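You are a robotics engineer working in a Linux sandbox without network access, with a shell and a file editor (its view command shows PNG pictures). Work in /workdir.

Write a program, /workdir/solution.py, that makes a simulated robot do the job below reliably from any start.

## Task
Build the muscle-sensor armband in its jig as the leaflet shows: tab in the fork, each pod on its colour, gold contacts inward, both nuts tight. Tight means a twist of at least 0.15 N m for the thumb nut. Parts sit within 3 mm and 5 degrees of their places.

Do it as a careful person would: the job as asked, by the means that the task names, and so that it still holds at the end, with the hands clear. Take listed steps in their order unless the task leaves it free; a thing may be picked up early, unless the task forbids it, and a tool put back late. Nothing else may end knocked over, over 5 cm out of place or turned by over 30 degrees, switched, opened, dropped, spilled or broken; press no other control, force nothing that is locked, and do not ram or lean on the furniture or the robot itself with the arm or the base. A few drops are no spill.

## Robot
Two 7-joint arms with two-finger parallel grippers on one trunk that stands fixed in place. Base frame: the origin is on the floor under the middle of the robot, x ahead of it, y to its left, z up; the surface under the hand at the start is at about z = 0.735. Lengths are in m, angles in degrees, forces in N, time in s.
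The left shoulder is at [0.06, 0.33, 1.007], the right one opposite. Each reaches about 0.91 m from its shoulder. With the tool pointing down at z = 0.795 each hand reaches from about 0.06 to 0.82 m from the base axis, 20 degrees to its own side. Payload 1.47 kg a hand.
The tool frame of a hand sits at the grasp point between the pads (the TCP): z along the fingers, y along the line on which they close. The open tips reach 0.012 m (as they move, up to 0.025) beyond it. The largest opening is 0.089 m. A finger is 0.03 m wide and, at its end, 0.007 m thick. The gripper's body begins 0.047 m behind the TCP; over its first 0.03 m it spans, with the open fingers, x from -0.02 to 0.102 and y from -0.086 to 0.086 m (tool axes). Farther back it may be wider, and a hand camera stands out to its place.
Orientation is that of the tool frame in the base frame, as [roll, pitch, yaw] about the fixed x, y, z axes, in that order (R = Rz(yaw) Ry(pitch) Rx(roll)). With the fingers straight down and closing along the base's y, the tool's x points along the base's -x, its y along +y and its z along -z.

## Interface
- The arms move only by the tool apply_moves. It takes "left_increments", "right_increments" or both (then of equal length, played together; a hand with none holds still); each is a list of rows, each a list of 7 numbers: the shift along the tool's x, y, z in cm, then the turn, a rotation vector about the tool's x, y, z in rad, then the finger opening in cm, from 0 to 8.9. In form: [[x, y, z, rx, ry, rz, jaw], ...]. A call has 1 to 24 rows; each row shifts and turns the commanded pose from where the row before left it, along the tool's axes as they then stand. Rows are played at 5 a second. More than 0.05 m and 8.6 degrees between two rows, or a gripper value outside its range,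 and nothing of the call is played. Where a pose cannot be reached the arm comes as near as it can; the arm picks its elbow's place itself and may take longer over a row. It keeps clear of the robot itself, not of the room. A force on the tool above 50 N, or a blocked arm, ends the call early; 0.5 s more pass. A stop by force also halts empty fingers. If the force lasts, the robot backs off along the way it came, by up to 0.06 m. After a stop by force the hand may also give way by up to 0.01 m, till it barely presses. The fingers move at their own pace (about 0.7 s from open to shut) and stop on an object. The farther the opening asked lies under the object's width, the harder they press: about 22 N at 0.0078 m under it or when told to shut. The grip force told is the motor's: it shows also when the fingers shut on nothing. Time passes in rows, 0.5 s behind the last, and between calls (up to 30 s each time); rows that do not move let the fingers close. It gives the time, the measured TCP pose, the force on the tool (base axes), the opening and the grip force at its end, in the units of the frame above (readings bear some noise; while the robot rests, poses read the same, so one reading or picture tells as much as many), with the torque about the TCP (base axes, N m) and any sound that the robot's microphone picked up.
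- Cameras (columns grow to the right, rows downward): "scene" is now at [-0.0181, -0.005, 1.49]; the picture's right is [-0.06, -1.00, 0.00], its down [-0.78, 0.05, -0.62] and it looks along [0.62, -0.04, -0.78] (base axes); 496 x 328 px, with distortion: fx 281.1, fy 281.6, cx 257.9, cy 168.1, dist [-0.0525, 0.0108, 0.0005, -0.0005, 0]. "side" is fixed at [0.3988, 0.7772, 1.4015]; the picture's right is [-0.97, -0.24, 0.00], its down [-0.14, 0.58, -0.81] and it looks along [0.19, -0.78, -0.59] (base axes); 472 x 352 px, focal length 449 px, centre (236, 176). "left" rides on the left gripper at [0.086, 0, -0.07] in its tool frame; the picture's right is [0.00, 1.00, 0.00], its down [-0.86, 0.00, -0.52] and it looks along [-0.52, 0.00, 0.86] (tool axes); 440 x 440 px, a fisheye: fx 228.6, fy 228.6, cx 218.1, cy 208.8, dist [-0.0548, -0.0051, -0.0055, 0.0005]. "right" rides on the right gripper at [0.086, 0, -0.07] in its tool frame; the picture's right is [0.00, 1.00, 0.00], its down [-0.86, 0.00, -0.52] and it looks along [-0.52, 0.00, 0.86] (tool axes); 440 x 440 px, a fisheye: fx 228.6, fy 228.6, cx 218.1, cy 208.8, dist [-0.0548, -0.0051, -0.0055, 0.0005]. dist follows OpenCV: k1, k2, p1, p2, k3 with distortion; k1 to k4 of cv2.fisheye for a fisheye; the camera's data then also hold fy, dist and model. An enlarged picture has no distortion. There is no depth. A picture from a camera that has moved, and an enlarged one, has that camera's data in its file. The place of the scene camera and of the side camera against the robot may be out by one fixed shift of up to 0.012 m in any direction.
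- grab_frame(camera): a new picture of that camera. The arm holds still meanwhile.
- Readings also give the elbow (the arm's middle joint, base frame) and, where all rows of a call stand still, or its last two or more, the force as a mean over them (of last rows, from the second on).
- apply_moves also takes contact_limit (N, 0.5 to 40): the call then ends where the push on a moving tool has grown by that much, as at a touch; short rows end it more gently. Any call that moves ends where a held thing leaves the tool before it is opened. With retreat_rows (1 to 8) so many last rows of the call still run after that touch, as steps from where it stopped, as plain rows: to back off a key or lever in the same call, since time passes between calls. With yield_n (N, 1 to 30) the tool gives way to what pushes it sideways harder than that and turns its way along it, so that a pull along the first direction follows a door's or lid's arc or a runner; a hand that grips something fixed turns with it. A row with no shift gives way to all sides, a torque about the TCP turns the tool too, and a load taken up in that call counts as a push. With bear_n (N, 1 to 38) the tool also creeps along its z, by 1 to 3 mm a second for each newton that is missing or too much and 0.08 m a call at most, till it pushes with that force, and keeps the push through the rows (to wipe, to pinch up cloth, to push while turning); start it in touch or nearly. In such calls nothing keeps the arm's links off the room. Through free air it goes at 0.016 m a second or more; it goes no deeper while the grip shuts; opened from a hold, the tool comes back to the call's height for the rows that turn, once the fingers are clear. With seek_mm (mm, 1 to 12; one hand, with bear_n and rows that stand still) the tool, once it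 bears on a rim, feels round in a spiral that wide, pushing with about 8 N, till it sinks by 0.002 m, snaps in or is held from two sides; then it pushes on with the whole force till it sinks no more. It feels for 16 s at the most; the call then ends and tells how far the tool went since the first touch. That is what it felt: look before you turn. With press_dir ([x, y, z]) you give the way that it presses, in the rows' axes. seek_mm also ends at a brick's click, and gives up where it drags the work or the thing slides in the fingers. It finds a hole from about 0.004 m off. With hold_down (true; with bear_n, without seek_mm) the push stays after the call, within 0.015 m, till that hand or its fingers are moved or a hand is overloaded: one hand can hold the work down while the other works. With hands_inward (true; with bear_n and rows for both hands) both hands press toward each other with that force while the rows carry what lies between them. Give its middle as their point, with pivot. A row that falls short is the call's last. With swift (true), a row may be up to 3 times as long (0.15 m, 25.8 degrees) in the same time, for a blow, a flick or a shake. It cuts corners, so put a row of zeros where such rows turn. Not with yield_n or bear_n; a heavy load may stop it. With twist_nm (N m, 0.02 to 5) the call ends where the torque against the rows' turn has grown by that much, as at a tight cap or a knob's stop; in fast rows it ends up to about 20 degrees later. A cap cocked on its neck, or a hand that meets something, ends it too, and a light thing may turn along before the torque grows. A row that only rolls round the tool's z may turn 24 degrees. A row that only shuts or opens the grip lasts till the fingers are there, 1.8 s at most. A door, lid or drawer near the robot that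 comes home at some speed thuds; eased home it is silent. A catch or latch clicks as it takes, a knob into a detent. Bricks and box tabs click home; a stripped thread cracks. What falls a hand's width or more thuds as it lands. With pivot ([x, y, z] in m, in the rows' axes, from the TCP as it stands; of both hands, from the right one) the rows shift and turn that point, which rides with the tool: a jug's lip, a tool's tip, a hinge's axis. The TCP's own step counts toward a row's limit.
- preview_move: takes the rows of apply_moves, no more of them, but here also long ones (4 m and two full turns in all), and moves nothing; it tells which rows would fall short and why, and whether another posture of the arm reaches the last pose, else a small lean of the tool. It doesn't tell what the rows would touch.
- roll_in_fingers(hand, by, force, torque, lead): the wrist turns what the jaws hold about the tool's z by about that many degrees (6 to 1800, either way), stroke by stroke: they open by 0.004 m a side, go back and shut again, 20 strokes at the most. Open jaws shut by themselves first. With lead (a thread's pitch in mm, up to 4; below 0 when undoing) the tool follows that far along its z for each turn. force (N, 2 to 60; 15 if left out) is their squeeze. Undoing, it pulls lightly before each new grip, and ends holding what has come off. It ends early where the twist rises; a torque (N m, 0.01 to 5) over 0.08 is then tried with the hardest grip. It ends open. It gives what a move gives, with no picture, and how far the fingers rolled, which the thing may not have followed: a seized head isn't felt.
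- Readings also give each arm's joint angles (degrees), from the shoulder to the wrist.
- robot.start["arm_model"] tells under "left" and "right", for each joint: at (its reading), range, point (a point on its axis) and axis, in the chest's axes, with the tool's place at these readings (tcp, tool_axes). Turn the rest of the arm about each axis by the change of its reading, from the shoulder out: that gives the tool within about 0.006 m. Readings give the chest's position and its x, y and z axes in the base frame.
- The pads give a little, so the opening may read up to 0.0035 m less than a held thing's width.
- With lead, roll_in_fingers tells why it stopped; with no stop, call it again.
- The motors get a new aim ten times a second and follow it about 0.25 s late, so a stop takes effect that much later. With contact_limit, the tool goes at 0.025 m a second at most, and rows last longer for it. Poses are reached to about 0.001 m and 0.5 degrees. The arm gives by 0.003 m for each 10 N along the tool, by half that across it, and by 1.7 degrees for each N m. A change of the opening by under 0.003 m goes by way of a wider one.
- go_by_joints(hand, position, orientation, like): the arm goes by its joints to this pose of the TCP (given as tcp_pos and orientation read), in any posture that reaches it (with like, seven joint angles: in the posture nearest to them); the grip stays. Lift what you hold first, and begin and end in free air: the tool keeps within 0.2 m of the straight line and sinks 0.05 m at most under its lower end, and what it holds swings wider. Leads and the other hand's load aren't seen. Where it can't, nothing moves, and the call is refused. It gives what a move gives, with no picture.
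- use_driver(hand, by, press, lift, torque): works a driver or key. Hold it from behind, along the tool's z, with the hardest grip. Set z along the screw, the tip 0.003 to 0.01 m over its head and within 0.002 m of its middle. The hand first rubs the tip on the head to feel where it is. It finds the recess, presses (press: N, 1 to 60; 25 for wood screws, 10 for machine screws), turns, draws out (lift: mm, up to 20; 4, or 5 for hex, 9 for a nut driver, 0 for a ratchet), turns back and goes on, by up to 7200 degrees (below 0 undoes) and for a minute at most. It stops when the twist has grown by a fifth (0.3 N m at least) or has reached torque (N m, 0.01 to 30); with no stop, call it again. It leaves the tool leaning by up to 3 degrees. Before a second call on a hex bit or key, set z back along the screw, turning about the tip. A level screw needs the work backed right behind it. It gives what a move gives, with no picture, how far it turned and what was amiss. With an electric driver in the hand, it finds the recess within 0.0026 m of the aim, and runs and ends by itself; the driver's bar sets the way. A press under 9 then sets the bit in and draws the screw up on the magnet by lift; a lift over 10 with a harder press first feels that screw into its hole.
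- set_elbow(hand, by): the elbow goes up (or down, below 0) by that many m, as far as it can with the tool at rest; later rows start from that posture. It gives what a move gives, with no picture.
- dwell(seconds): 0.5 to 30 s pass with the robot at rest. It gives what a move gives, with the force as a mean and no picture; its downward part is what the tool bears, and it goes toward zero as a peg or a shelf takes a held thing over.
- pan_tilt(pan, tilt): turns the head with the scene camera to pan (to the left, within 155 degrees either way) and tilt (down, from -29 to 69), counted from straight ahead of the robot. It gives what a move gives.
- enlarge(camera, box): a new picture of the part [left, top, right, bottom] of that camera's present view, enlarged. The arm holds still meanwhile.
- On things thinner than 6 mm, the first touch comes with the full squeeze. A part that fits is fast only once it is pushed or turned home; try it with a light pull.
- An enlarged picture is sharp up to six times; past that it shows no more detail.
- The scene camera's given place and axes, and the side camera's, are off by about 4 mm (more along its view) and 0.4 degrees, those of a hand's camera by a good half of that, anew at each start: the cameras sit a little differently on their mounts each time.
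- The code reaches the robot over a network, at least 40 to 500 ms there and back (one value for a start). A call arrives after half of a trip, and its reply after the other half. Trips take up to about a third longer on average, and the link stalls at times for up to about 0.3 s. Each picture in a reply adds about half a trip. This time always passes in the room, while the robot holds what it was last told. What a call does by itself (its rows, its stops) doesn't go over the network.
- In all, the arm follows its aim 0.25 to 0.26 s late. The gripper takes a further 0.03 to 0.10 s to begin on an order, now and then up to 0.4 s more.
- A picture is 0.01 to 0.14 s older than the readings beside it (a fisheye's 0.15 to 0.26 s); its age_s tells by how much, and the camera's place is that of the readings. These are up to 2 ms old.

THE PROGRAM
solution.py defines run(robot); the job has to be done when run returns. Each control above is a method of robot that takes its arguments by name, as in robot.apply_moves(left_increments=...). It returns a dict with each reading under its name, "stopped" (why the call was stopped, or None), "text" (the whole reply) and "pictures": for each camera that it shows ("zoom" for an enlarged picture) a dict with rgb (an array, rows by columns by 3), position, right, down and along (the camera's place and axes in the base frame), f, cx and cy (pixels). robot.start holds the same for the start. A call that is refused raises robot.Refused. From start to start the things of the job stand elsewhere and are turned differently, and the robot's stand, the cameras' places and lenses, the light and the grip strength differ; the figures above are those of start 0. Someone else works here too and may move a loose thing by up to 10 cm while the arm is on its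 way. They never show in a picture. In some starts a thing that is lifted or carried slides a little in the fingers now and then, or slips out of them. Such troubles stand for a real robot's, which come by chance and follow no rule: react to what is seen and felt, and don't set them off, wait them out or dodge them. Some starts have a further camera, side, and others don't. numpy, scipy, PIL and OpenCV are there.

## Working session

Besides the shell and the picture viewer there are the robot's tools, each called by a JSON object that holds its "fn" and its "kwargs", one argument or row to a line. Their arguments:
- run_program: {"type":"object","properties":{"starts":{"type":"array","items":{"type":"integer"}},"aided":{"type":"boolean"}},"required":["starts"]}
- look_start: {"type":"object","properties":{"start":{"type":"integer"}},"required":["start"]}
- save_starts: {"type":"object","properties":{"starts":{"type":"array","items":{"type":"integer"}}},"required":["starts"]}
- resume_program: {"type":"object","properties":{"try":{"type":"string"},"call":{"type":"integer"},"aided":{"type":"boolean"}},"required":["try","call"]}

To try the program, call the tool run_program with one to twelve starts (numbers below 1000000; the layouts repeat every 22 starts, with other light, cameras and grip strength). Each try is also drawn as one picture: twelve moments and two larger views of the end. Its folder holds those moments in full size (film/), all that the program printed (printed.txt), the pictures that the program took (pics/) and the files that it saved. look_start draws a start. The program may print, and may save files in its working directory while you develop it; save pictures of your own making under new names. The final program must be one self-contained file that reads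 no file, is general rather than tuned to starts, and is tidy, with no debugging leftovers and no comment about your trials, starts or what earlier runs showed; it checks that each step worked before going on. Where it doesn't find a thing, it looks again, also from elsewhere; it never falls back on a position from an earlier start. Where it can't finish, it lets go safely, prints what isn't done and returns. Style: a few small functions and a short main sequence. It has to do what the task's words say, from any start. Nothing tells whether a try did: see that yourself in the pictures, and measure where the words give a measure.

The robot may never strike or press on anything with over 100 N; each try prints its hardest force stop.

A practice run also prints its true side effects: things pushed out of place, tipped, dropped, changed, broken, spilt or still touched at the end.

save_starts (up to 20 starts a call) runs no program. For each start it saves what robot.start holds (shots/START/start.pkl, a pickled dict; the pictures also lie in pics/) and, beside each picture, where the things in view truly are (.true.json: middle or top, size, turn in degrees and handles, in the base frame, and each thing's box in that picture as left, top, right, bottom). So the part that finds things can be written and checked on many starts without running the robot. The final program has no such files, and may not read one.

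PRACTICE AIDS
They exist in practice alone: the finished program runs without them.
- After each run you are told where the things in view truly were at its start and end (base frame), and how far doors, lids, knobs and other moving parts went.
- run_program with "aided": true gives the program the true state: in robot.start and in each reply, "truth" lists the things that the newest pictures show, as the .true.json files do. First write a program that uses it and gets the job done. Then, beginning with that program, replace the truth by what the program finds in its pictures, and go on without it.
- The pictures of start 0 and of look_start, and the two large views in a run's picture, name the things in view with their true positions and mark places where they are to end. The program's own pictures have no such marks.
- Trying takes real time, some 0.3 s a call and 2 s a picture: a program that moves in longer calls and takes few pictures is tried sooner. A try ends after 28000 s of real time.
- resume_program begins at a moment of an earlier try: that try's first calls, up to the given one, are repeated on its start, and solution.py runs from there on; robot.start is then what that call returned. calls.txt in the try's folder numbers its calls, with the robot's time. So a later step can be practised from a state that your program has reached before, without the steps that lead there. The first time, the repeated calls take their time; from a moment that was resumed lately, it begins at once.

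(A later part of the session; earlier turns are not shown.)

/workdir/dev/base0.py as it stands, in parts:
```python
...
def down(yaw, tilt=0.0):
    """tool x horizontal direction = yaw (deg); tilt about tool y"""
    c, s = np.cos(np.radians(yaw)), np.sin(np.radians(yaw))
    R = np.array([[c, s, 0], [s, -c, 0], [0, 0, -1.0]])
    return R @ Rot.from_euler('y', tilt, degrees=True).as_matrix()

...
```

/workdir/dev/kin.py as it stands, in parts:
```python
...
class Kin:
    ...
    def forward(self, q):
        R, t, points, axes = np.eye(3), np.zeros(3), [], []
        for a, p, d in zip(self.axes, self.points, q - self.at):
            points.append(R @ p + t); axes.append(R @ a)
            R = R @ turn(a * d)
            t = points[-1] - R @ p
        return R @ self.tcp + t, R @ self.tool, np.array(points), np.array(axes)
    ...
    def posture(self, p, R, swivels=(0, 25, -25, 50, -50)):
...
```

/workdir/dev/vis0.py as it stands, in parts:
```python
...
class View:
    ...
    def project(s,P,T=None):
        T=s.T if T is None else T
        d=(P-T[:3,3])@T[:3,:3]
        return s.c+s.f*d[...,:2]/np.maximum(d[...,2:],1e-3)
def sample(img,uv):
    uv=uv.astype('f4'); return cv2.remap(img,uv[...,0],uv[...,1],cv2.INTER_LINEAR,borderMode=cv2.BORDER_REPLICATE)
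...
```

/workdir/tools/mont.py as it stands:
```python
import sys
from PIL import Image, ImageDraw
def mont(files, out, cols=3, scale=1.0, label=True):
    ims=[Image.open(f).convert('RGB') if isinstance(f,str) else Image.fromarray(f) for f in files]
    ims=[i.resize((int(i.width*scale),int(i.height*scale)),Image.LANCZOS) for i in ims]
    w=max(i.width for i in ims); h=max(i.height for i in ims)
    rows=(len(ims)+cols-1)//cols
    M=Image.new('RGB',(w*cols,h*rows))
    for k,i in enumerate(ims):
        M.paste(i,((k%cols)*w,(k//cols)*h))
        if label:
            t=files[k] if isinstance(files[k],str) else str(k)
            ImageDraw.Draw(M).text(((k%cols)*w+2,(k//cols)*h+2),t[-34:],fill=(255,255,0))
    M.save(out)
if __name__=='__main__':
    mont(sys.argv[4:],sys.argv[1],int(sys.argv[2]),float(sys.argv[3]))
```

View /workdir/v/a.png

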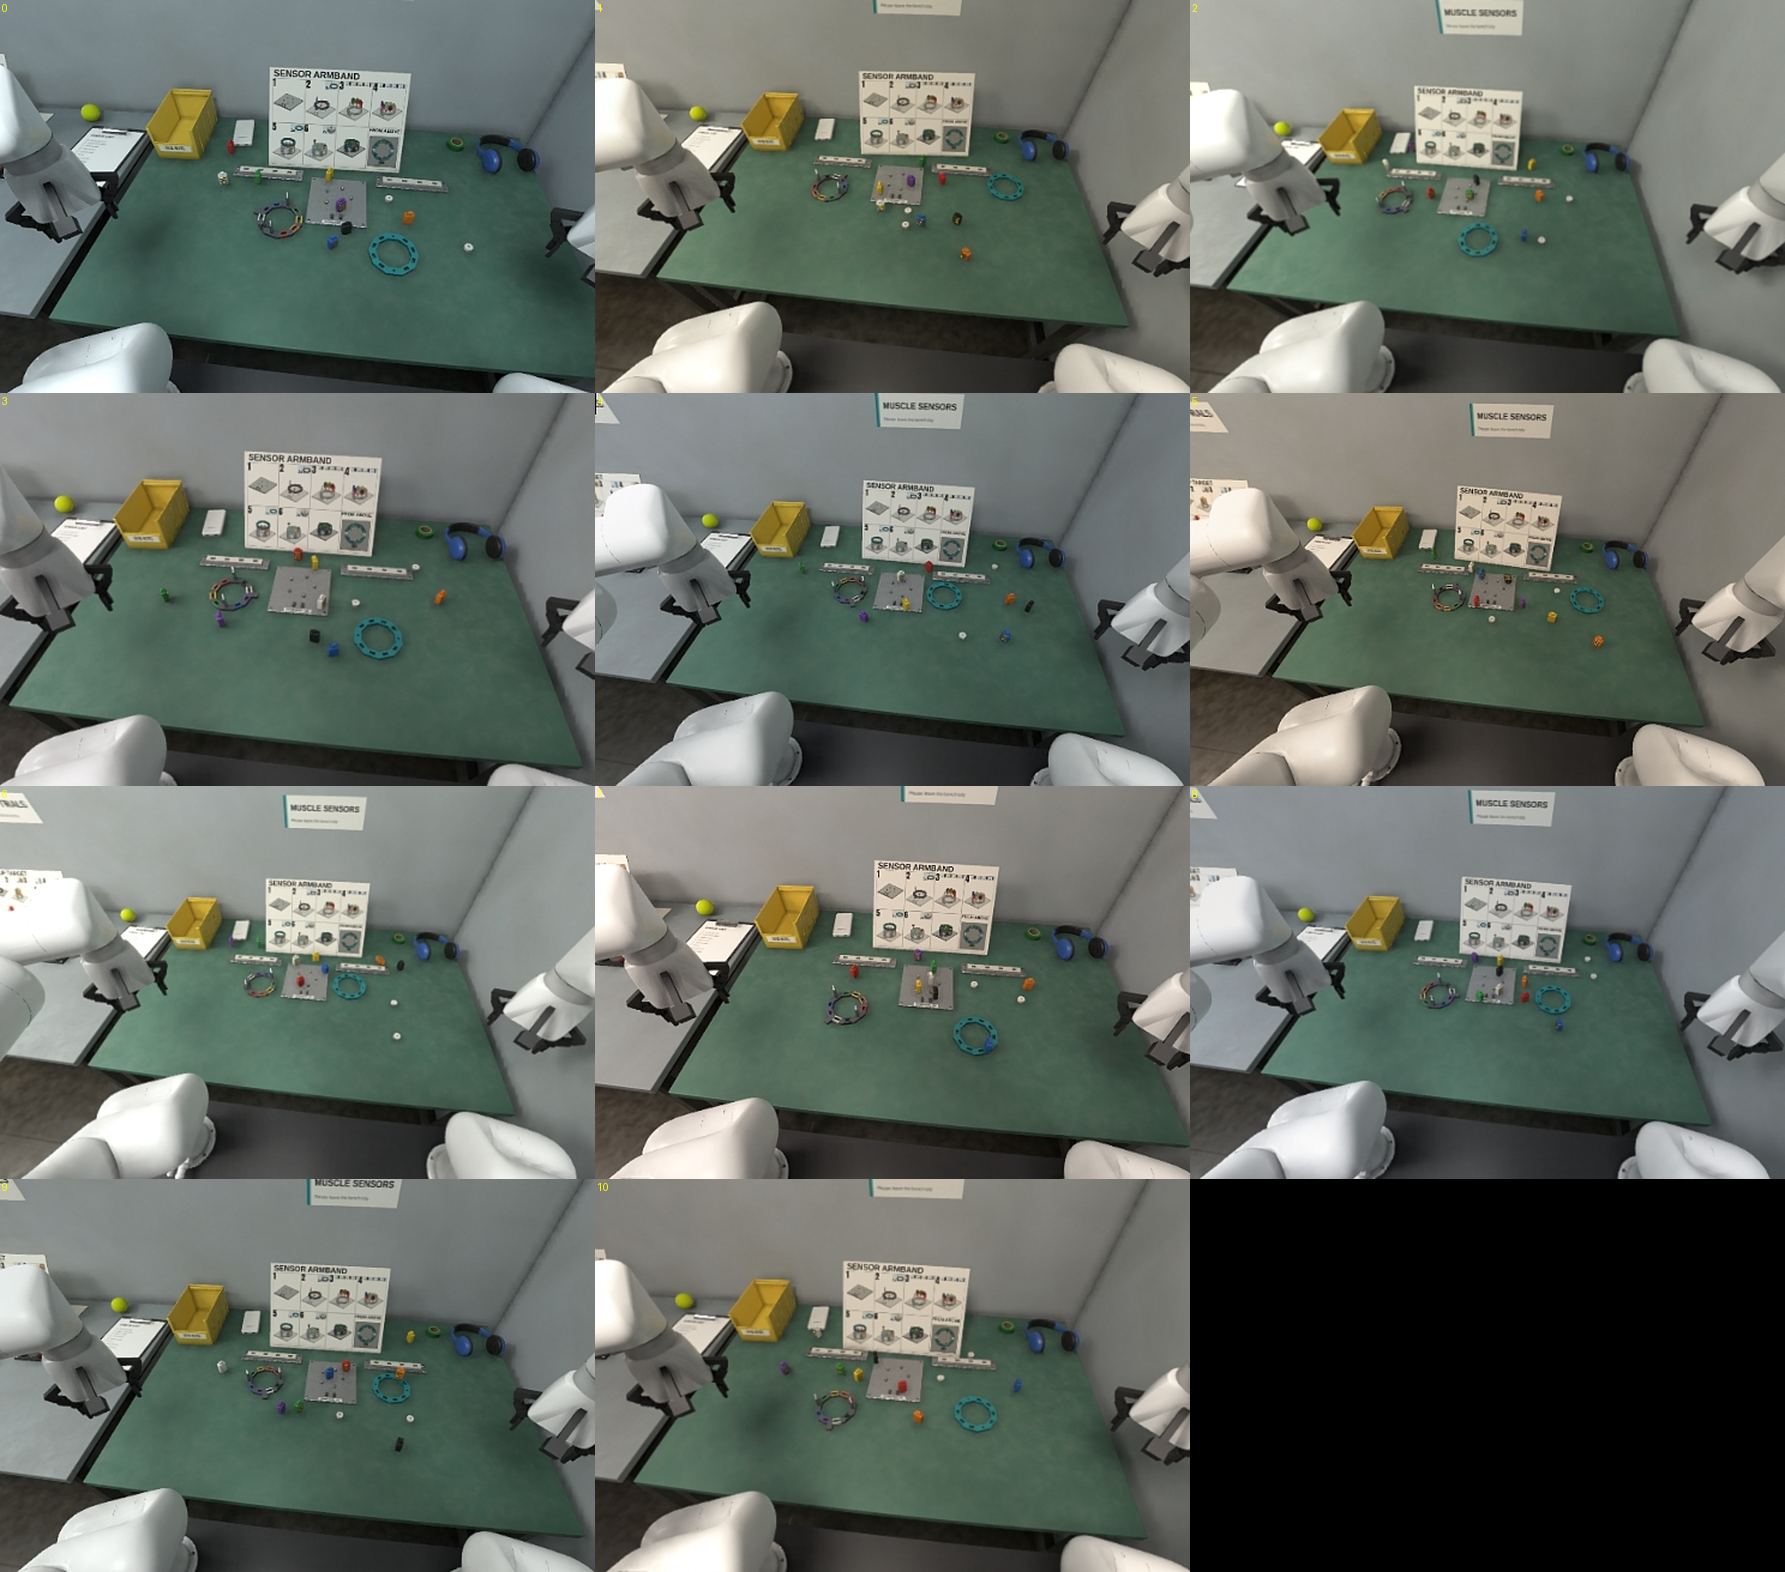

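View /workdir/v/b.png

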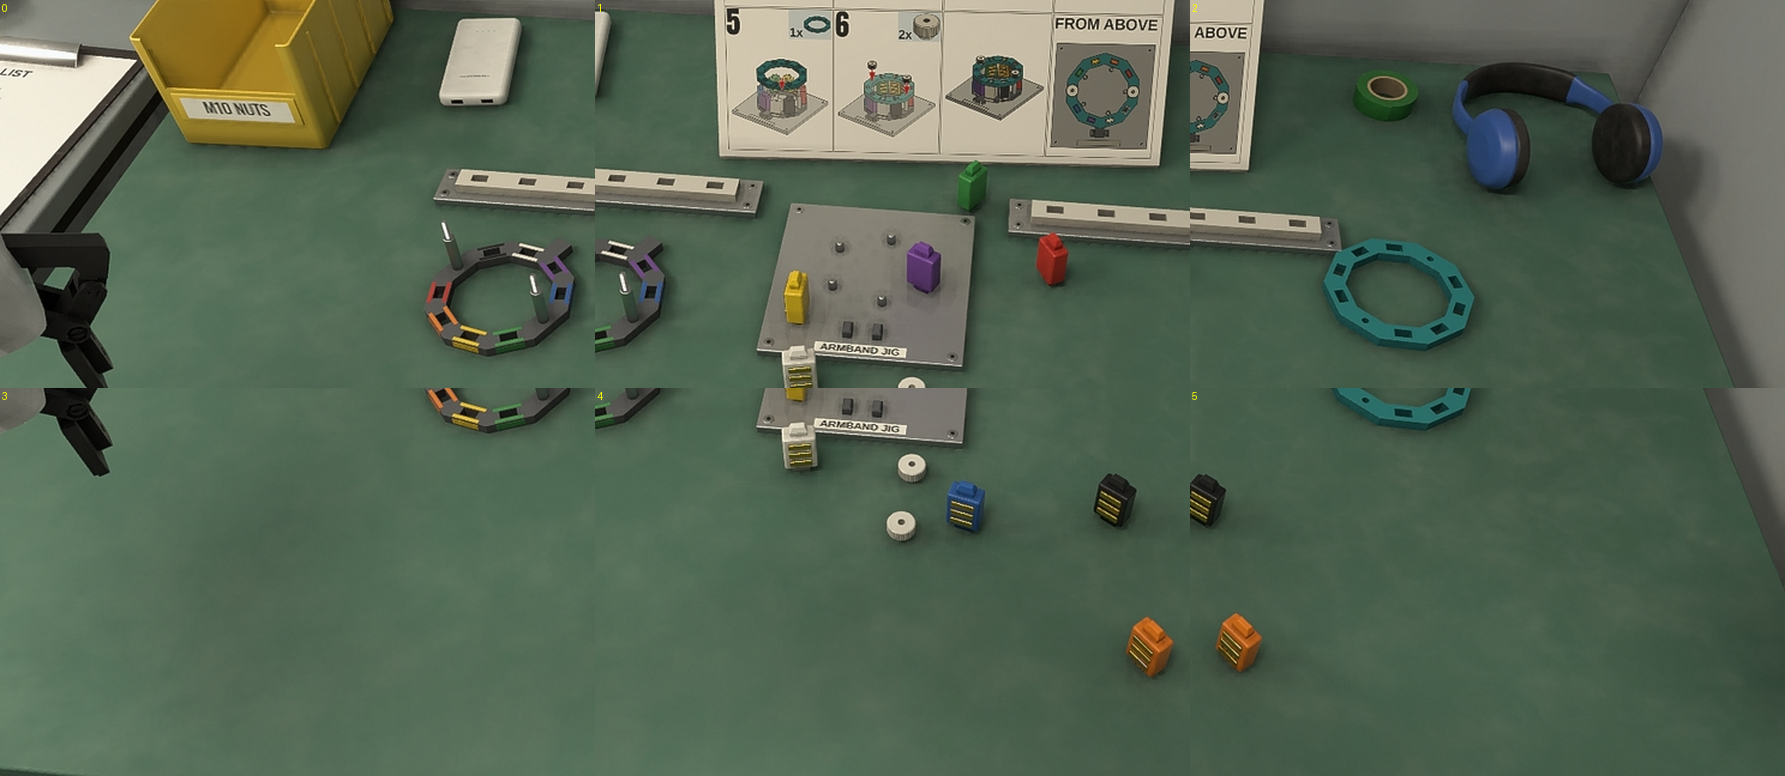

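```bash
cd /workdir && cat > tools/t3.py <<'E'
import pickle,sys,numpy as np,cv2
sys.path.insert(0,'tools')
from mont import mont
exec(open('dev/vis0.py').read())
ims=[]
for s in range(11):
    d=pickle.load(open(f'runs/006_start{s}/tiles.pkl','rb'))
    xs=np.arange(1.1,0.25,-0.002); ys=np.arange(0.7,-0.55,-0.002)
    X,Y=np.meshgrid(xs,ys,indexing='ij'); P=np.stack([X,Y,0*X+0.739],-1)
    im=np.zeros(P.shape,'u1')
    for t in d['tiles']:
        v=View(t); uv=v.project(P); ok=(uv>0).all(-1)&(uv<[495,323]).all(-1)
        im[ok]=sample(v.rgb,uv)[ok]
    for x in np.arange(0.3,1.1,0.1): im[int(round((1.1-x)/0.002)),::3]=(255,255,0)
    for y in np.arange(-0.5,0.7,0.1): im[::3,int(round((0.7-y)/0.002))]=(255,255,0) if abs(y)>0.01 else (255,0,0)
    ims.append(im); print(s,d['scene']['f'],d['scene']['position'])
mont(ims,'v/a.png',3,1)
E
python tools/t3.py
```

```text
0 281.1 [-0.0158  0.0092  1.4937]
1 241.6 [-0.016   0.0089  1.4934]
2 221.7 [-0.016   0.009   1.4934]
3 279.8 [-0.016   0.009   1.4933]
4 226.4 [-0.0158  0.0091  1.4936]
5 211.4 [-0.0159  0.009   1.4935]
6 210.1 [-0.0158  0.0089  1.4935]
7 251.3 [-0.0158  0.0089  1.4935]
8 221.2 [-0.0158  0.0088  1.4935]
9 240.5 [-0.0158  0.009   1.4935]
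10 251.6 [-0.016   0.009   1.4934]
```

View /workdir/v/a.png

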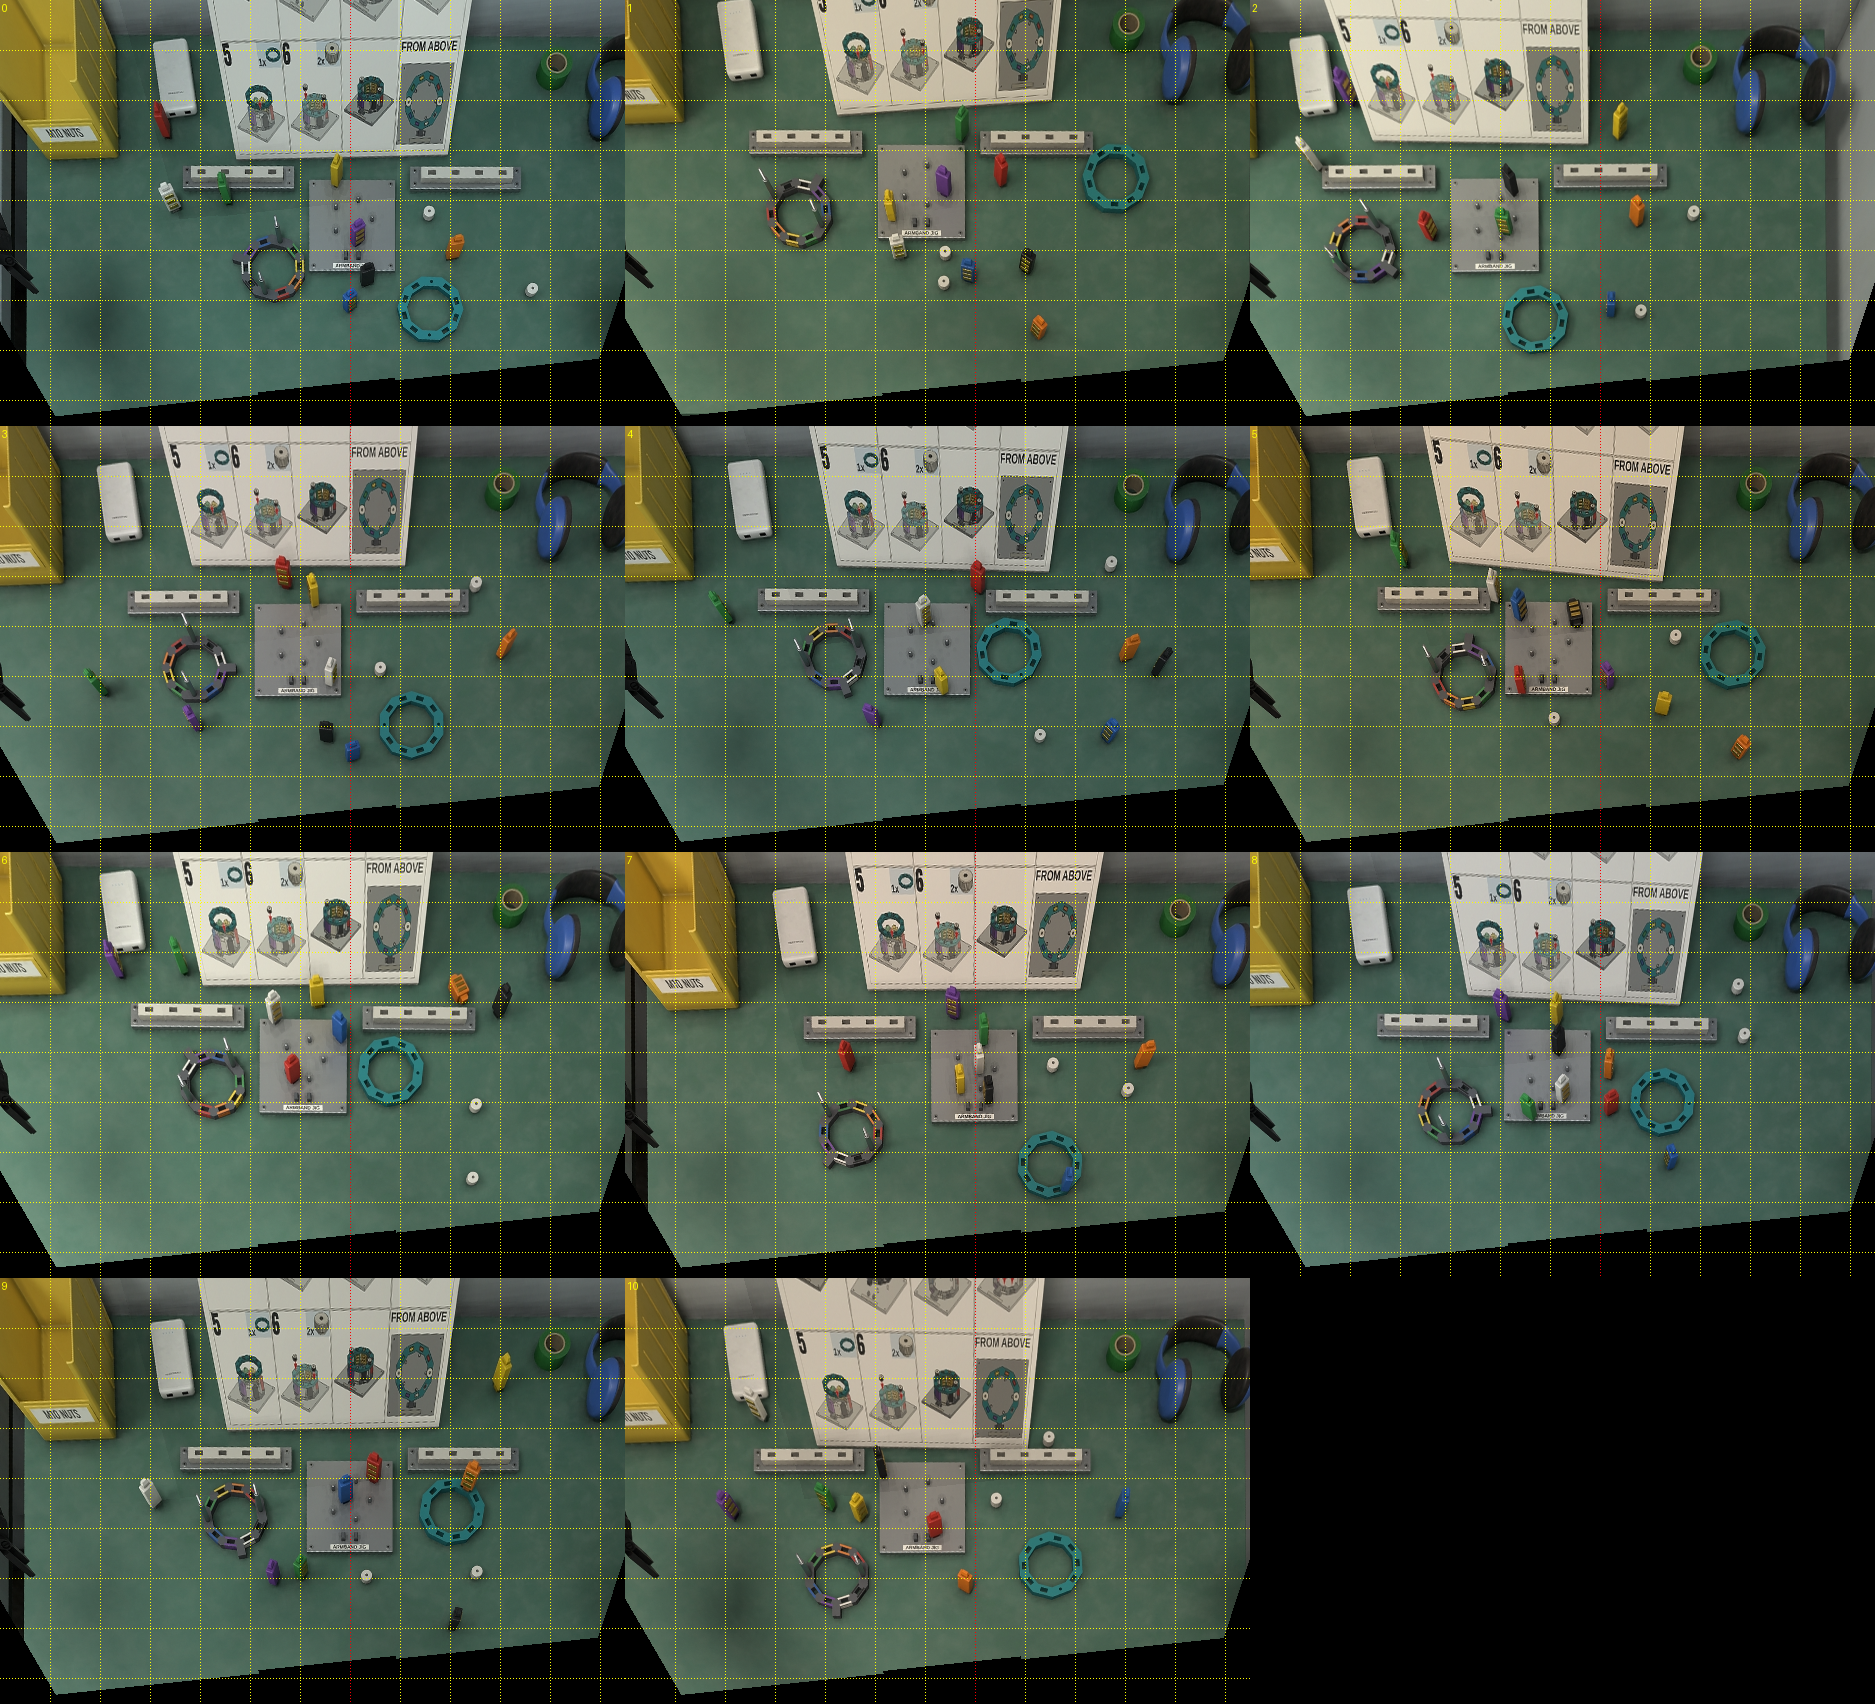

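```bash
cd /workdir && cat > tools/t4.py <<'E'
import pickle,numpy as np,cv2
from scipy.spatial.transform import Rotation as Rot
exec(open('dev/base0.py').read()); exec(open('dev/kin.py').read())
np.set_printoptions(suppress=True,precision=4,linewidth=170)
for s in (0,1,6):
    st=pickle.load(open(f'shots/{s}/start.pkl','rb'))
    k=Kin(st,'left'); print(np.degrees(k.range).T)
    p,R,pts,ax=k.forward(np.zeros(7)); print(np.c_[pts,ax],p)
    for z in (0.76,0.795,0.83,0.87):
        r=0.68
        while k.posture(k.shoulder*[1,1,0]+[r*0.93,-r*0.3676,z],down(0)) is not None: r+=0.001
        print(z,r, np.degrees(k.posture(k.shoulder*[1,1,0]+[(r-.001)*0.93,-(r-.001)*0.3676,z],down(0))))
E
python tools/t4.py; cat runs/003_start0/printed.txt | cut -c1-400 | head -40
```

```text
[[-175. -116. -175.   -3. -175.  -95. -175.]
 [ 175.  118.  175.  181.  175.  178.  175.]]
[[ 0.0598  0.3301  1.0071  0.      0.     -1.    ]
 [ 0.0598  0.3301  1.0071 -0.0005  1.      0.    ]
 [ 0.0598  0.3301  1.3001 -0.      0.     -1.    ]
 [ 0.1123  0.3301  1.3001 -0.0004  1.     -0.    ]
 [ 0.0347  0.3301  1.6426  0.      0.     -1.    ]
 [ 0.0347  0.3301  1.6426 -0.0005  1.     -0.    ]
 [-0.0413  0.3301  1.7396 -0.0001 -0.     -1.    ]] [-0.0413  0.3301  1.8894]
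0.76 0.7260000000000001 [21.5954 79.7639  0.     23.1095 -0.     77.1031 21.5691]
0.795 0.7250000000000001 [21.5954 76.8876  0.     22.7074  0.     80.4001 21.5691]
0.83 0.7220000000000001 [21.5952 72.1159  0.     25.7917  0.0001 82.0884 21.5692]
0.87 0.7160000000000001 [21.5952 67.6023  0.     27.5279  0.0002 84.866  21.5692]
[[-175. -116. -175.   -3. -175.  -95. -175.]
 [ 175.  118.  175.  181.  175.  178.  175.]]
[[ 0.0599  0.33    1.007   0.      0.     -1.    ]
 [ 0.0599  0.33    1.007  -0.0004  1.      0.    ]
 [ 0.0599  0.3301  1.3     0.      0.     -1.    ]
 [ 0.1123  0.3301  1.3    -0.0004  1.      0.    ]
 [ 0.0348  0.33    1.6425 -0.0001  0.0001 -1.    ]
 [ 0.0348  0.33    1.6425 -0.0005  1.      0.0001]
 [-0.0413  0.3299  1.7395  0.      0.0002 -1.    ]] [-0.0413  0.3298  1.8893]
0.76 0.7260000000000001 [21.582  79.1876  0.     24.1596  0.0022 76.6525 21.5609]
0.795 0.7250000000000001 [21.5821 75.1747  0.     25.8607  0.0025 78.9645 21.5607]
0.83 0.7220000000000001 [21.5821 71.6961  0.     26.5547  0.0029 81.7491 21.5604]
0.87 0.7160000000000001 [21.5822 67.2825  0.     28.1052  0.0032 84.6125 21.56  ]
[[-175. -116. -175.   -3. -175.  -95. -175.]
 [ 175.  118.  175.  181.  175.  178.  175.]]
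[[ 0.0599  0.3299  1.0071  0.      0.     -1.    ]
 [ 0.0599  0.3299  1.0071 -0.0004  1.      0.    ]
 [ 0.0599  0.3299  1.3     0.0001  0.     -1.    ]
 [ 0.1123  0.3299  1.3001 -0.0003  1.     -0.    ]
 [ 0.0348  0.33    1.6426  0.     -0.0001 -1.    ]
 [ 0.0348  0.33    1.6426 -0.0003  1.     -0.0001]
 [-0.0412  0.3299  1.7396 -0.0001 -0.0001 -1.    ]] [-0.0411  0.3299  1.8894]
0.76 0.7260000000000001 [21.5875 79.7233  0.     23.185  -0.0059 77.085  21.5697]
0.795 0.7250000000000001 [21.5875 76.766   0.     22.9369 -0.006  80.2903 21.5697]
0.83 0.7220000000000001 [21.5873 72.075   0.     25.8725 -0.006  82.0464 21.5698]
0.87 0.7160000000000001 [21.5872 67.5688  0.     27.5956 -0.0061 84.8298 21.5698]
{'position': array([0.3542, 0.1435, 1.0738]), 'right': array([-2.e-04,  1.e+00,  7.e-04]), 'down': array([ 8.562e-01, -2.000e-04,  5.165e-01]), 'along': array([ 5.165e-01,  8.000e-04, -8.562e-01]), 'f': 228.6, 'cx': 218.1, 'cy': 208.8, 'fy': 228.6, 'dist': array([-0.0548, -0.0051, -0.0055,  0.0005]), 'model': 'fisheye', 'age_s': 0.193}
move left 5 err mm [-0.6 -1.   0.8] deg [0. 0. 0.] F [-0.2, -0.1, -0.6] gap 0.0887 0.1 q [32.0, 20.9, -15.7, 107.1, 6.9, 52.9, -166.9] None [] t 2.5 real 2.1
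time_s: 2.5
left_tcp_pos: [0.5794, 0.163, 0.8708]
left_orientation: [180.0, 0.0, -180.0]
left_force: [-0.2, -0.1, -0.6]
left_torque: [-0.02, -0.01, 0.01]
left_finger_gap: 0.0887
left_grasp_force: 0.1
left_joint angles: [32.0, 20.9, -15.7, 107.1, 6.9, 52.9, -166.9]
left_elbow: [0.1939, 0.2603, 1.2665]
right_tcp_pos: [0.577, -0.2466, 0.9863]
right_orientation: [-180.0, 0.0, -180.0]
right_force: [0.1, -1.0, -0.2]
right_torque: [0.0, 0.0, 0.01]
right_finger_gap: 0.0887
right_grasp_force: 0.1
right_joint angles: [-56.8, 39.3, 86.5, 99.6, -39.9, 80.4, -143.5]
right_elbow: [0.2051, -0.4593, 1.2312]
left joints allow a turn about the tool's z of: [10.0, -360.0]
chest position: [-0.0001, 0.0001, 1.0071]
chest axes: [[1.0, 0.0, 0.0], [0.0, 1.0, 0.0], [0.0, 0.0, 1.0]]
head pan, tilt: [-3.4, 51.4]
dict_keys(['stopped', 'text', 'time_s', 'left_tcp_pos', 'left_orientation', 'left_force', 'left_torque', 'left_finger_gap', 'left_grasp_force', 'left_joint angles', 'left_elbow', 'right_tcp_pos', 'right_orientation', 'right_force', 'right_torque', 'right_finger_gap', 'right_grasp_force', 'right_joint angles', 'right_elbow', "left joints allow a turn about the tool's z of", 'chest position', 'chest
zoom ring [117, 62, 320, 265] 1.60 times; it has an f, cx and cy of its own {'position': array([0.4938, 0.1624, 0.9415]), 'right': array([-4.e-04,  1.e+00,  9.e-04]), 'down': array([ 8.562e-01, -2.000e-04,  5.167e-01]), 'along': array([ 0.5167,  0.001 , -0.8562]), 'f': 365.9, 'cx': 218.7, 'cy': 328.9, 'age_s': 0.189} (440, 440, 3) real 1.5
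zoom green [258, 247, 315, 304] 6.08 times; it has an f, cx and cy of its own {'position': array([0.4937, 0.1623, 0.9415]), 'right': array([-3.e-04,  1.e+00,  1.e-03]), 'down': array([ 8.562e-01, -3.000e-04,  5.166e-01]), 'along': array([ 0.5166,  0.001 , -0.8562]), 'f': 1388.9, 'cx': -248.1, 'cy': -237.1, 'age_s': 0.202} (440, 440, 3) real 1.3
zoom purple [32, 185, 91, 245] 3.65 times; it has an f, cx and cy of its own {'position': array([0.4937, 0.1623, 0.9414]), 'right': array([-3.e-04,  1.e+00,  1.e-03]), 'down': array([ 8.562e-01, -3.000e-04,  5.166e-01]), 'along': array([ 0.5166,  0.001 , -0.8562]), 'f': 834.9, 'cx': 970.9, 'cy': 187.0, 'age_s': 0.207} (440, 440, 3) real 1.3
taken dict_keys(['stopped', 'text', 'taken', 'pictures'])
move left 1 err mm [ 0.3  0.  -0.6] deg [0. 0. 0.] F [-0.2, -0.1, -0.3] gap 0.0887 0.1 q [31.8, 21.1, -15.6, 107.0, 7.0, 52.8, -167.0] None [] t 6.4 real 1.6
move left 4 err mm [ 0.4  1.  -0.2] deg [-0.05 -0.09 -0.2 ] F [-0.1, 1.2, -0.3] gap 0.0887 0.0 q [-24.5, 28.7, 48.2, 106.2, -25.4, 56.4, -175.5] None [] t 8.1 real 2.0
move left 8 err mm [ 0.  -0.3 -0.4] deg [0.12 0.19 0.3 ] F [0.4, -0.6, -0.5] gap 0.0887 0.0 q [-15.1, 25.0, 37.1, 106.3, -18.2, 54.9, -119.6] None [] t 10.5 real 2.1
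time_s: 10.5
left_tcp_pos: [0.58, 0.1637, 0.8696]
left_orientation: [179.8, -0.1, -149.7]
left_force: [0.4, -0.6, -0.5]
left_torque: [-0.01, -0.02, 0.01]
left_finger_gap: 0.0887
left_grasp_force: 0.0
left_joint angles: [-15.1, 25.0, 37.1, 106.3, -18.2, 54.9, -119.6]
left_elbow: [0.2242, 0.3435, 1.2569]
```

```bash
cd /workdir && df -h . | tail -1 && cat tools/geom2.py tools/geom3.py | cut -c1-260 && python - <<'E'
import pickle,numpy as np
for r in ('004','005'):
    L=pickle.load(open(f'runs/{r}_start0/log.pkl','rb'))
    for i,e in enumerate(L):
        rgb=e['pic']['rgb'].reshape(-1,3).astype(float)
        l=np.log(rgb+8); c=np.c_[l[:,0]-l[:,1],l[:,2]-l[:,1]]
        m=(abs(c[:,0]+0.45)<0.2)&(abs(c[:,1]+0.05)<0.15)
        print(r,i,e['tag'],e['hand'],round(e['pic']['f']),m.mean().round(2),np.median(rgb[m],0) if m.any() else None,np.median(c[m],0).round(2) if m.any() else None,rgb.mean(0).round())
for s in range(11):
    d=pickle.load(open(f'runs/006_start{s}/tiles.pkl','rb'))
    print(s,[np.median(t['rgb'].reshape(-1,3),0).astype(int).tolist() for t in d['tiles']],[np.median(d['start']['pictures'][h]['rgb'][100:260,120:320].reshape(-1,3),0).astype(int).tolist() for h in ('left','right')])
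E
```

```text
/dev/vda        252G  1.6G   80G   2% /
import sys; sys.path.insert(0,'tools')
from geom import *
L=pickle.load(open('runs/004_start0/log.pkl','rb')); M=pickle.load(open('runs/005_start0/log.pkl','rb'))
I=np.eye(4); V=[View(e['pic']) for e in L]; U=[View(e['pic']) for e in M]
objs,mounts,_,_=pickle.load(open('v/g1.pkl','rb'))
RING.update(s1=46.3,s2=59.5,sw=4,sr=5,sz=46.5,tr=2.4); JIG.update(pR=39.7,pz=15,pz2=18,pr2=2.2,fl=12,fy=-73.7,fx=12.4,fc=1.5,fz2=18,lh=10,si=9)
geo=dict(pod=(pod,POD),ring=(ring,RING),jig=(jig,JIG),top=(top,TOP),nut=(nut,NUT))
pur=objs.pop('purple')
obs=[(V[i],'left','jig',I) for i in range(0,14,2)]+[(V[i],'left','ring',I) for i in range(14,22)]
S=((5,1),(4,1),(3,1),(3,1),(3,1))
bundle(objs,obs,mounts,geo,dict(ring=['s1','s2','sw','sl','slot','tabw','tabl','sr','sz','tr','tz','in'],jig=['W','y0','y1','pR','pr','pz','pr2','pz2','fw','fl','fx','fy','fz','fc','fz2','ly','si','hex','hz']),sched=S)
def F(e): return pose(*e['pose'])
for flip in (0,180):
    POD.update(W=26,D=15,r=1.8,z0=8,z1=45,tz=48.5,cz=25.5)
    o2=dict(purple=('pod',pur[1]@pose(R=spin(flip)),[0,1,5]))
    bundle(o2,[(V[i],'left','purple',I) for i in range(1,14,2)],mounts,geo,{},fixmount=True)
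    if flip==0: keep=o2['purple']
    print(flip)
o2=dict(purple=keep,held=('pod',pose([0,0.001,0.0594],turn([np.pi,0,0])@spin(180)),[0,1,2,3,4,5]))
ob=[(V[i],'left','purple',I) for i in range(1,14,2)]+[(U[i],'left','held',F(dict(pose=(np.array(p),down)))) for i,p,down in []]
def dn(yaw):
    c, s = np.cos(np.radians(yaw)), np.sin(np.radians(yaw)); return np.array([[c, s, 0], [s, -c, 0], [0, 0, -1.0]])
fr={5:pose([0.4502,-0.0996,0.9499],turn(np.radians([.12,-.07,.2]))@dn(285)),7:pose([0.4508,-0.0996,0.9498],turn(np.radians([-.04,.14,-.2]))@dn(330)),8:pose([0.4508,-0.0995,0.9503],turn(np.radians([-.12,.07,-.1]))@dn(375)),10:pose([0.4504,-0.0996,0.9505],turn(n
ob+=[(U[i],'left','held',fr[i]) for i in fr]
bundle(o2,ob,mounts,geo,{},fixmount=True)
bundle(o2,ob,mounts,geo,dict(pod=list(POD)),fixmount=True,sched=((10,1.5),(8,1.5),(6,1.5),(5,1),(4,1),(3,1),(3,1),(3,1)))
pickle.dump((objs,o2,mounts,RING,JIG,POD),open('v/g2.pkl','wb'))
sh=build(pod,POD)
mont([draw(V[i],sh,o2['purple'][1],1.5) for i in (3,7)]+[draw(U[i],sh,fr[i]@o2['held'][1],1.5) for i in fr],'v/a.png',3,1,False)
import sys; sys.path.insert(0,'tools')
from geom import *
L=pickle.load(open('runs/004_start0/log.pkl','rb')); M=pickle.load(open('runs/005_start0/log.pkl','rb'))
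I=np.eye(4); V=[View(e['pic']) for e in L]; U=[View(e['pic']) for e in M]
objs,o2,mounts,_,_,_=pickle.load(open('v/g2.pkl','rb'))
geo=dict(pod=(pod,POD),top=(top,TOP),nut=(nut,NUT))
POD.update(z0=9,z1=45,tz=48.5,cz=27,cp=10,ch=6,ct=1.8,bz=2.5,bc=1.5,tc=2,H=54)
def dn(yaw):
    c, s = np.cos(np.radians(yaw)), np.sin(np.radians(yaw)); return np.array([[c, s, 0], [s, -c, 0], [0, 0, -1.0]])
fr={5:pose([0.4502,-0.0996,0.9499],turn(np.radians([.12,-.07,.2]))@dn(285)),7:pose([0.4508,-0.0996,0.9498],turn(np.radians([-.04,.14,-.2]))@dn(330)),8:pose([0.4508,-0.0995,0.9503],turn(np.radians([-.12,.07,-.1]))@dn(375)),10:pose([0.4504,-0.0996,0.9505],turn(n
ob=[(V[i],'left','purple',I) for i in range(1,14,2)]
for i in fr:
    o2[f'held{i}']=o2['held']; ob.append((U[i],'left',f'held{i}',fr[i]))
del o2['held']
bundle(o2,ob,mounts,geo,{},fixmount=True,sched=((8,1.5),(6,1.5),(5,1),(4,1)))
bundle(o2,ob,mounts,geo,dict(pod=[k for k in POD if k not in('H','W')]),fixmount=True,sched=((6,1.5),(5,1),(4,1),(3,1),(3,1),(3,1)))
sh=build(pod,POD)
ims=[draw(V[i],sh,o2['purple'][1],1.5) for i in (7,)]+[draw(U[i],sh,fr[i]@o2[f'held{i}'][1],1.5) for i in (8,10)]
mounts=dict(right=I)
o3=dict(top=('top',pose([0.479,-0.154,0.735],spin(-2)),[0,1,2,3,4,5]),n1=('nut',pose([0.517,-0.354,0.735]),[0,1]),n2=('nut',pose([0.517,-0.354,0.735]),[0,1,2]))
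ob=[(V[22],'right','top',I),(V[26],'right','n1',I),(V[27],'right','n2',I)]
bundle(o3,ob,mounts,geo,{},fixmount=True,sched=((30,4),(20,3),(8,1.5),(6,1.5),(5,1),(4,1)))
bundle(o3,ob,mounts,geo,dict(top=['in','R','slot','sd','hr'],nut=['cr','z0','R','hr']),fixmount=True,sched=((8,1.5),(6,1.5),(5,1),(4,1),(3,1)))
ims+=[draw(v,build(*geo[o3[o][0]]),o3[o][1],1.5) for v,h,o,F in ob]
mont(ims,'v/a.png',3,1,False)
004 0 jig180 left 592 0.08 [55. 74. 62.] [-0.28 -0.15] [116. 118. 116.]
004 1 purple180 left 1012 0.0 None None [117. 116. 118.]
004 2 jig225 left 592 0.09 [42. 58. 49.] [-0.27 -0.15] [104. 107. 104.]
004 3 purple225 left 1041 0.0 [58. 77. 67.] [-0.25 -0.13] [131. 130. 131.]
004 4 jig270 left 596 0.02 [40. 54. 46.] [-0.26 -0.15] [126. 127. 124.]
004 5 purple270 left 1218 0.0 [54. 72. 62.] [-0.25 -0.13] [132. 131. 132.]
004 6 jig315 left 596 0.06 [48. 64. 54.] [-0.26 -0.15] [132. 135. 131.]
004 7 purple315 left 1365 0.02 [57. 76. 66.] [-0.26 -0.13] [133. 133. 134.]
004 8 jig360 left 596 0.0 [65. 86. 74.] [-0.26 -0.14] [132. 133. 130.]
004 9 purple360 left 1453 0.03 [23. 32. 27.] [-0.26 -0.14] [124. 123. 125.]
004 10 jig405 left 590 0.09 [53. 71. 61.] [-0.27 -0.14] [105. 108. 104.]
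004 11 purple405 left 1419 0.03 [22. 31. 26.] [-0.26 -0.14] [107. 106. 109.]
004 12 jig450 left 602 0.05 [62. 84. 72.] [-0.27 -0.14] [105. 107. 105.]
004 13 purple450 left 1263 0.02 [35. 48. 41.] [-0.26 -0.14] [88. 87. 90.]
004 14 ring450 left 646 0.42 [54. 74. 63.] [-0.27 -0.14] [59. 72. 65.]
004 15 ring360 left 654 0.22 [49. 66. 56.] [-0.26 -0.14] [56. 67. 60.]
004 16 ring270 left 648 0.28 [48. 65. 56.] [-0.26 -0.14] [55. 66. 58.]
004 17 ring180 left 652 0.42 [57. 77. 66.] [-0.27 -0.14] [62. 74. 66.]
004 18 ringtop left 637 0.24 [51. 69. 59.] [-0.26 -0.14] [60. 71. 64.]
004 19 ringlow left 660 0.49 [50. 69. 59.] [-0.28 -0.15] [63. 74. 66.]
004 20 stud left 1365 0.35 [57. 79. 66.] [-0.28 -0.15] [77. 87. 78.]
004 21 stud2 left 1083 0.47 [52. 72. 61.] [-0.28 -0.15] [56. 67. 61.]
004 22 top180 right 652 0.72 [62. 87. 77.] [-0.3 -0.1] [55. 87. 81.]
004 23 top270 right 657 0.75 [59. 84. 75.] [-0.3 -0.1] [53. 81. 76.]
004 24 top360 right 657 0.75 [62. 88. 78.] [-0.29 -0.1 ] [55. 84. 79.]
004 25 nut300 right 270 0.97 [44. 64. 57.] [-0.32 -0.11] [48. 68. 60.]
004 26 nut180 right 1641 0.77 [61. 84. 75.] [-0.28 -0.1 ] [80. 97. 89.]
004 27 nut180 right 1641 0.87 [56. 81. 71.] [-0.32 -0.11] [60. 81. 72.]
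004 28 orange right 1297 0.46 [62. 87. 77.] [-0.3  -0.11] [57. 61. 48.]
004 29 orange open right 1072 0.39 [68. 95. 84.] [-0.3  -0.11] [63. 68. 57.]
004 30 orange shut right 1072 0.35 [ 87. 127. 111.] [-0.33 -0.12] [51. 65. 59.]
004 31 orange up right 196 0.17 [48. 71. 63.] [-0.33 -0.11] [70. 81. 80.]
004 32 orange up right 241 0.19 [73. 99. 90.] [-0.27 -0.09] [62. 75. 73.]
004 33 held side left 1014 0.6 [62. 85. 73.] [-0.28 -0.14] [69. 84. 74.]
004 34 held side2 left 1019 0.61 [52. 72. 61.] [-0.29 -0.15] [58. 72. 63.]
004 35 held side3 left 1019 0.56 [ 74. 103.  87.] [-0.29 -0.15] [64. 80. 70.]
005 0 orange right 930 0.58 [ 83. 114. 102.] [-0.29 -0.1 ] [72. 89. 76.]
005 1 orange open right 601 0.46 [ 90. 123. 110.] [-0.28 -0.1 ] [69. 85. 75.]
005 2 orange shut right 601 0.44 [ 90. 127. 114.] [-0.29 -0.1 ] [64. 81. 74.]
005 3 orange up right 601 0.42 [102. 141. 127.] [-0.3 -0.1] [ 82. 100.  94.]
005 4 orange up2 right 575 0.48 [103. 140. 127.] [-0.29 -0.09] [74. 92. 83.]
005 5 held side285 left 1093 0.37 [ 73. 100.  85.] [-0.28 -0.14] [ 94. 100.  87.]
005 6 held wide285 left 371 0.26 [ 82. 113.  97.] [-0.29 -0.14] [115. 126. 120.]
005 7 held side330 left 1093 0.34 [72. 98. 84.] [-0.28 -0.14] [85. 90. 77.]
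005 8 held side375 left 1093 0.34 [ 79. 107.  92.] [-0.28 -0.14] [ 93. 103.  92.]
005 9 held wide375 left 371 0.25 [ 81. 111.  95.] [-0.29 -0.14] [118. 129. 124.]
005 10 held side465 left 1093 0.37 [72. 99. 85.] [-0.28 -0.14] [92. 98. 86.]
005 11 orange down right 577 0.53 [ 75. 107.  94.] [-0.32 -0.11] [57. 74. 64.]
005 12 orange let right 577 0.51 [ 78. 111.  98.] [-0.32 -0.11] [61. 79. 68.]
005 13 orange left right 913 0.72 [ 81. 113. 100.] [-0.31 -0.11] [ 76. 100.  86.]
005 14 fingers shut right 447 0.38 [ 77. 109.  97.] [-0.33 -0.11] [74. 92. 87.]
0 [[72, 97, 83], [101, 108, 106], [62, 90, 82], [66, 97, 87], [71, 104, 93], [63, 95, 84]] [[68, 91, 79], [69, 98, 87]]
1 [[84, 105, 82], [82, 101, 82], [66, 86, 70], [85, 109, 88], [76, 99, 79], [69, 91, 73]] [[88, 110, 88], [98, 124, 101]]
2 [[93, 111, 88], [93, 107, 90], [72, 94, 79], [86, 113, 93], [74, 100, 82], [69, 93, 76]] [[84, 114, 96], [68, 93, 77]]
3 [[83, 104, 87], [108, 106, 101], [65, 86, 77], [82, 108, 94], [73, 99, 86], [66, 90, 78]] [[77, 102, 87], [61, 83, 74]]
4 [[72, 95, 80], [100, 103, 99], [60, 82, 74], [70, 98, 86], [68, 95, 83], [61, 87, 75]] [[82, 110, 96], [63, 85, 72]]
5 [[79, 96, 74], [110, 102, 90], [64, 80, 65], [79, 99, 79], [72, 90, 72], [64, 82, 65]] [[76, 97, 82], [66, 85, 74]]
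6 [[93, 119, 99], [119, 121, 113], [72, 96, 84], [92, 123, 105], [82, 111, 95], [73, 102, 86]] [[84, 112, 93], [70, 102, 88]]
7 [[87, 106, 85], [109, 104, 93], [69, 88, 74], [85, 108, 91], [77, 98, 82], [70, 91, 76]] [[86, 110, 94], [85, 113, 98]]
8 [[78, 103, 89], [107, 108, 106], [65, 88, 81], [78, 106, 95], [72, 98, 88], [64, 90, 80]] [[79, 106, 97], [77, 105, 97]]
9 [[80, 103, 84], [98, 99, 94], [59, 82, 71], [77, 105, 91], [68, 93, 80], [61, 86, 73]] [[78, 98, 83], [70, 93, 79]]
10 [[78, 96, 76], [118, 113, 103], [71, 88, 76], [73, 94, 79], [80, 103, 85], [71, 93, 77]] [[76, 93, 78], [85, 109, 91]]
```

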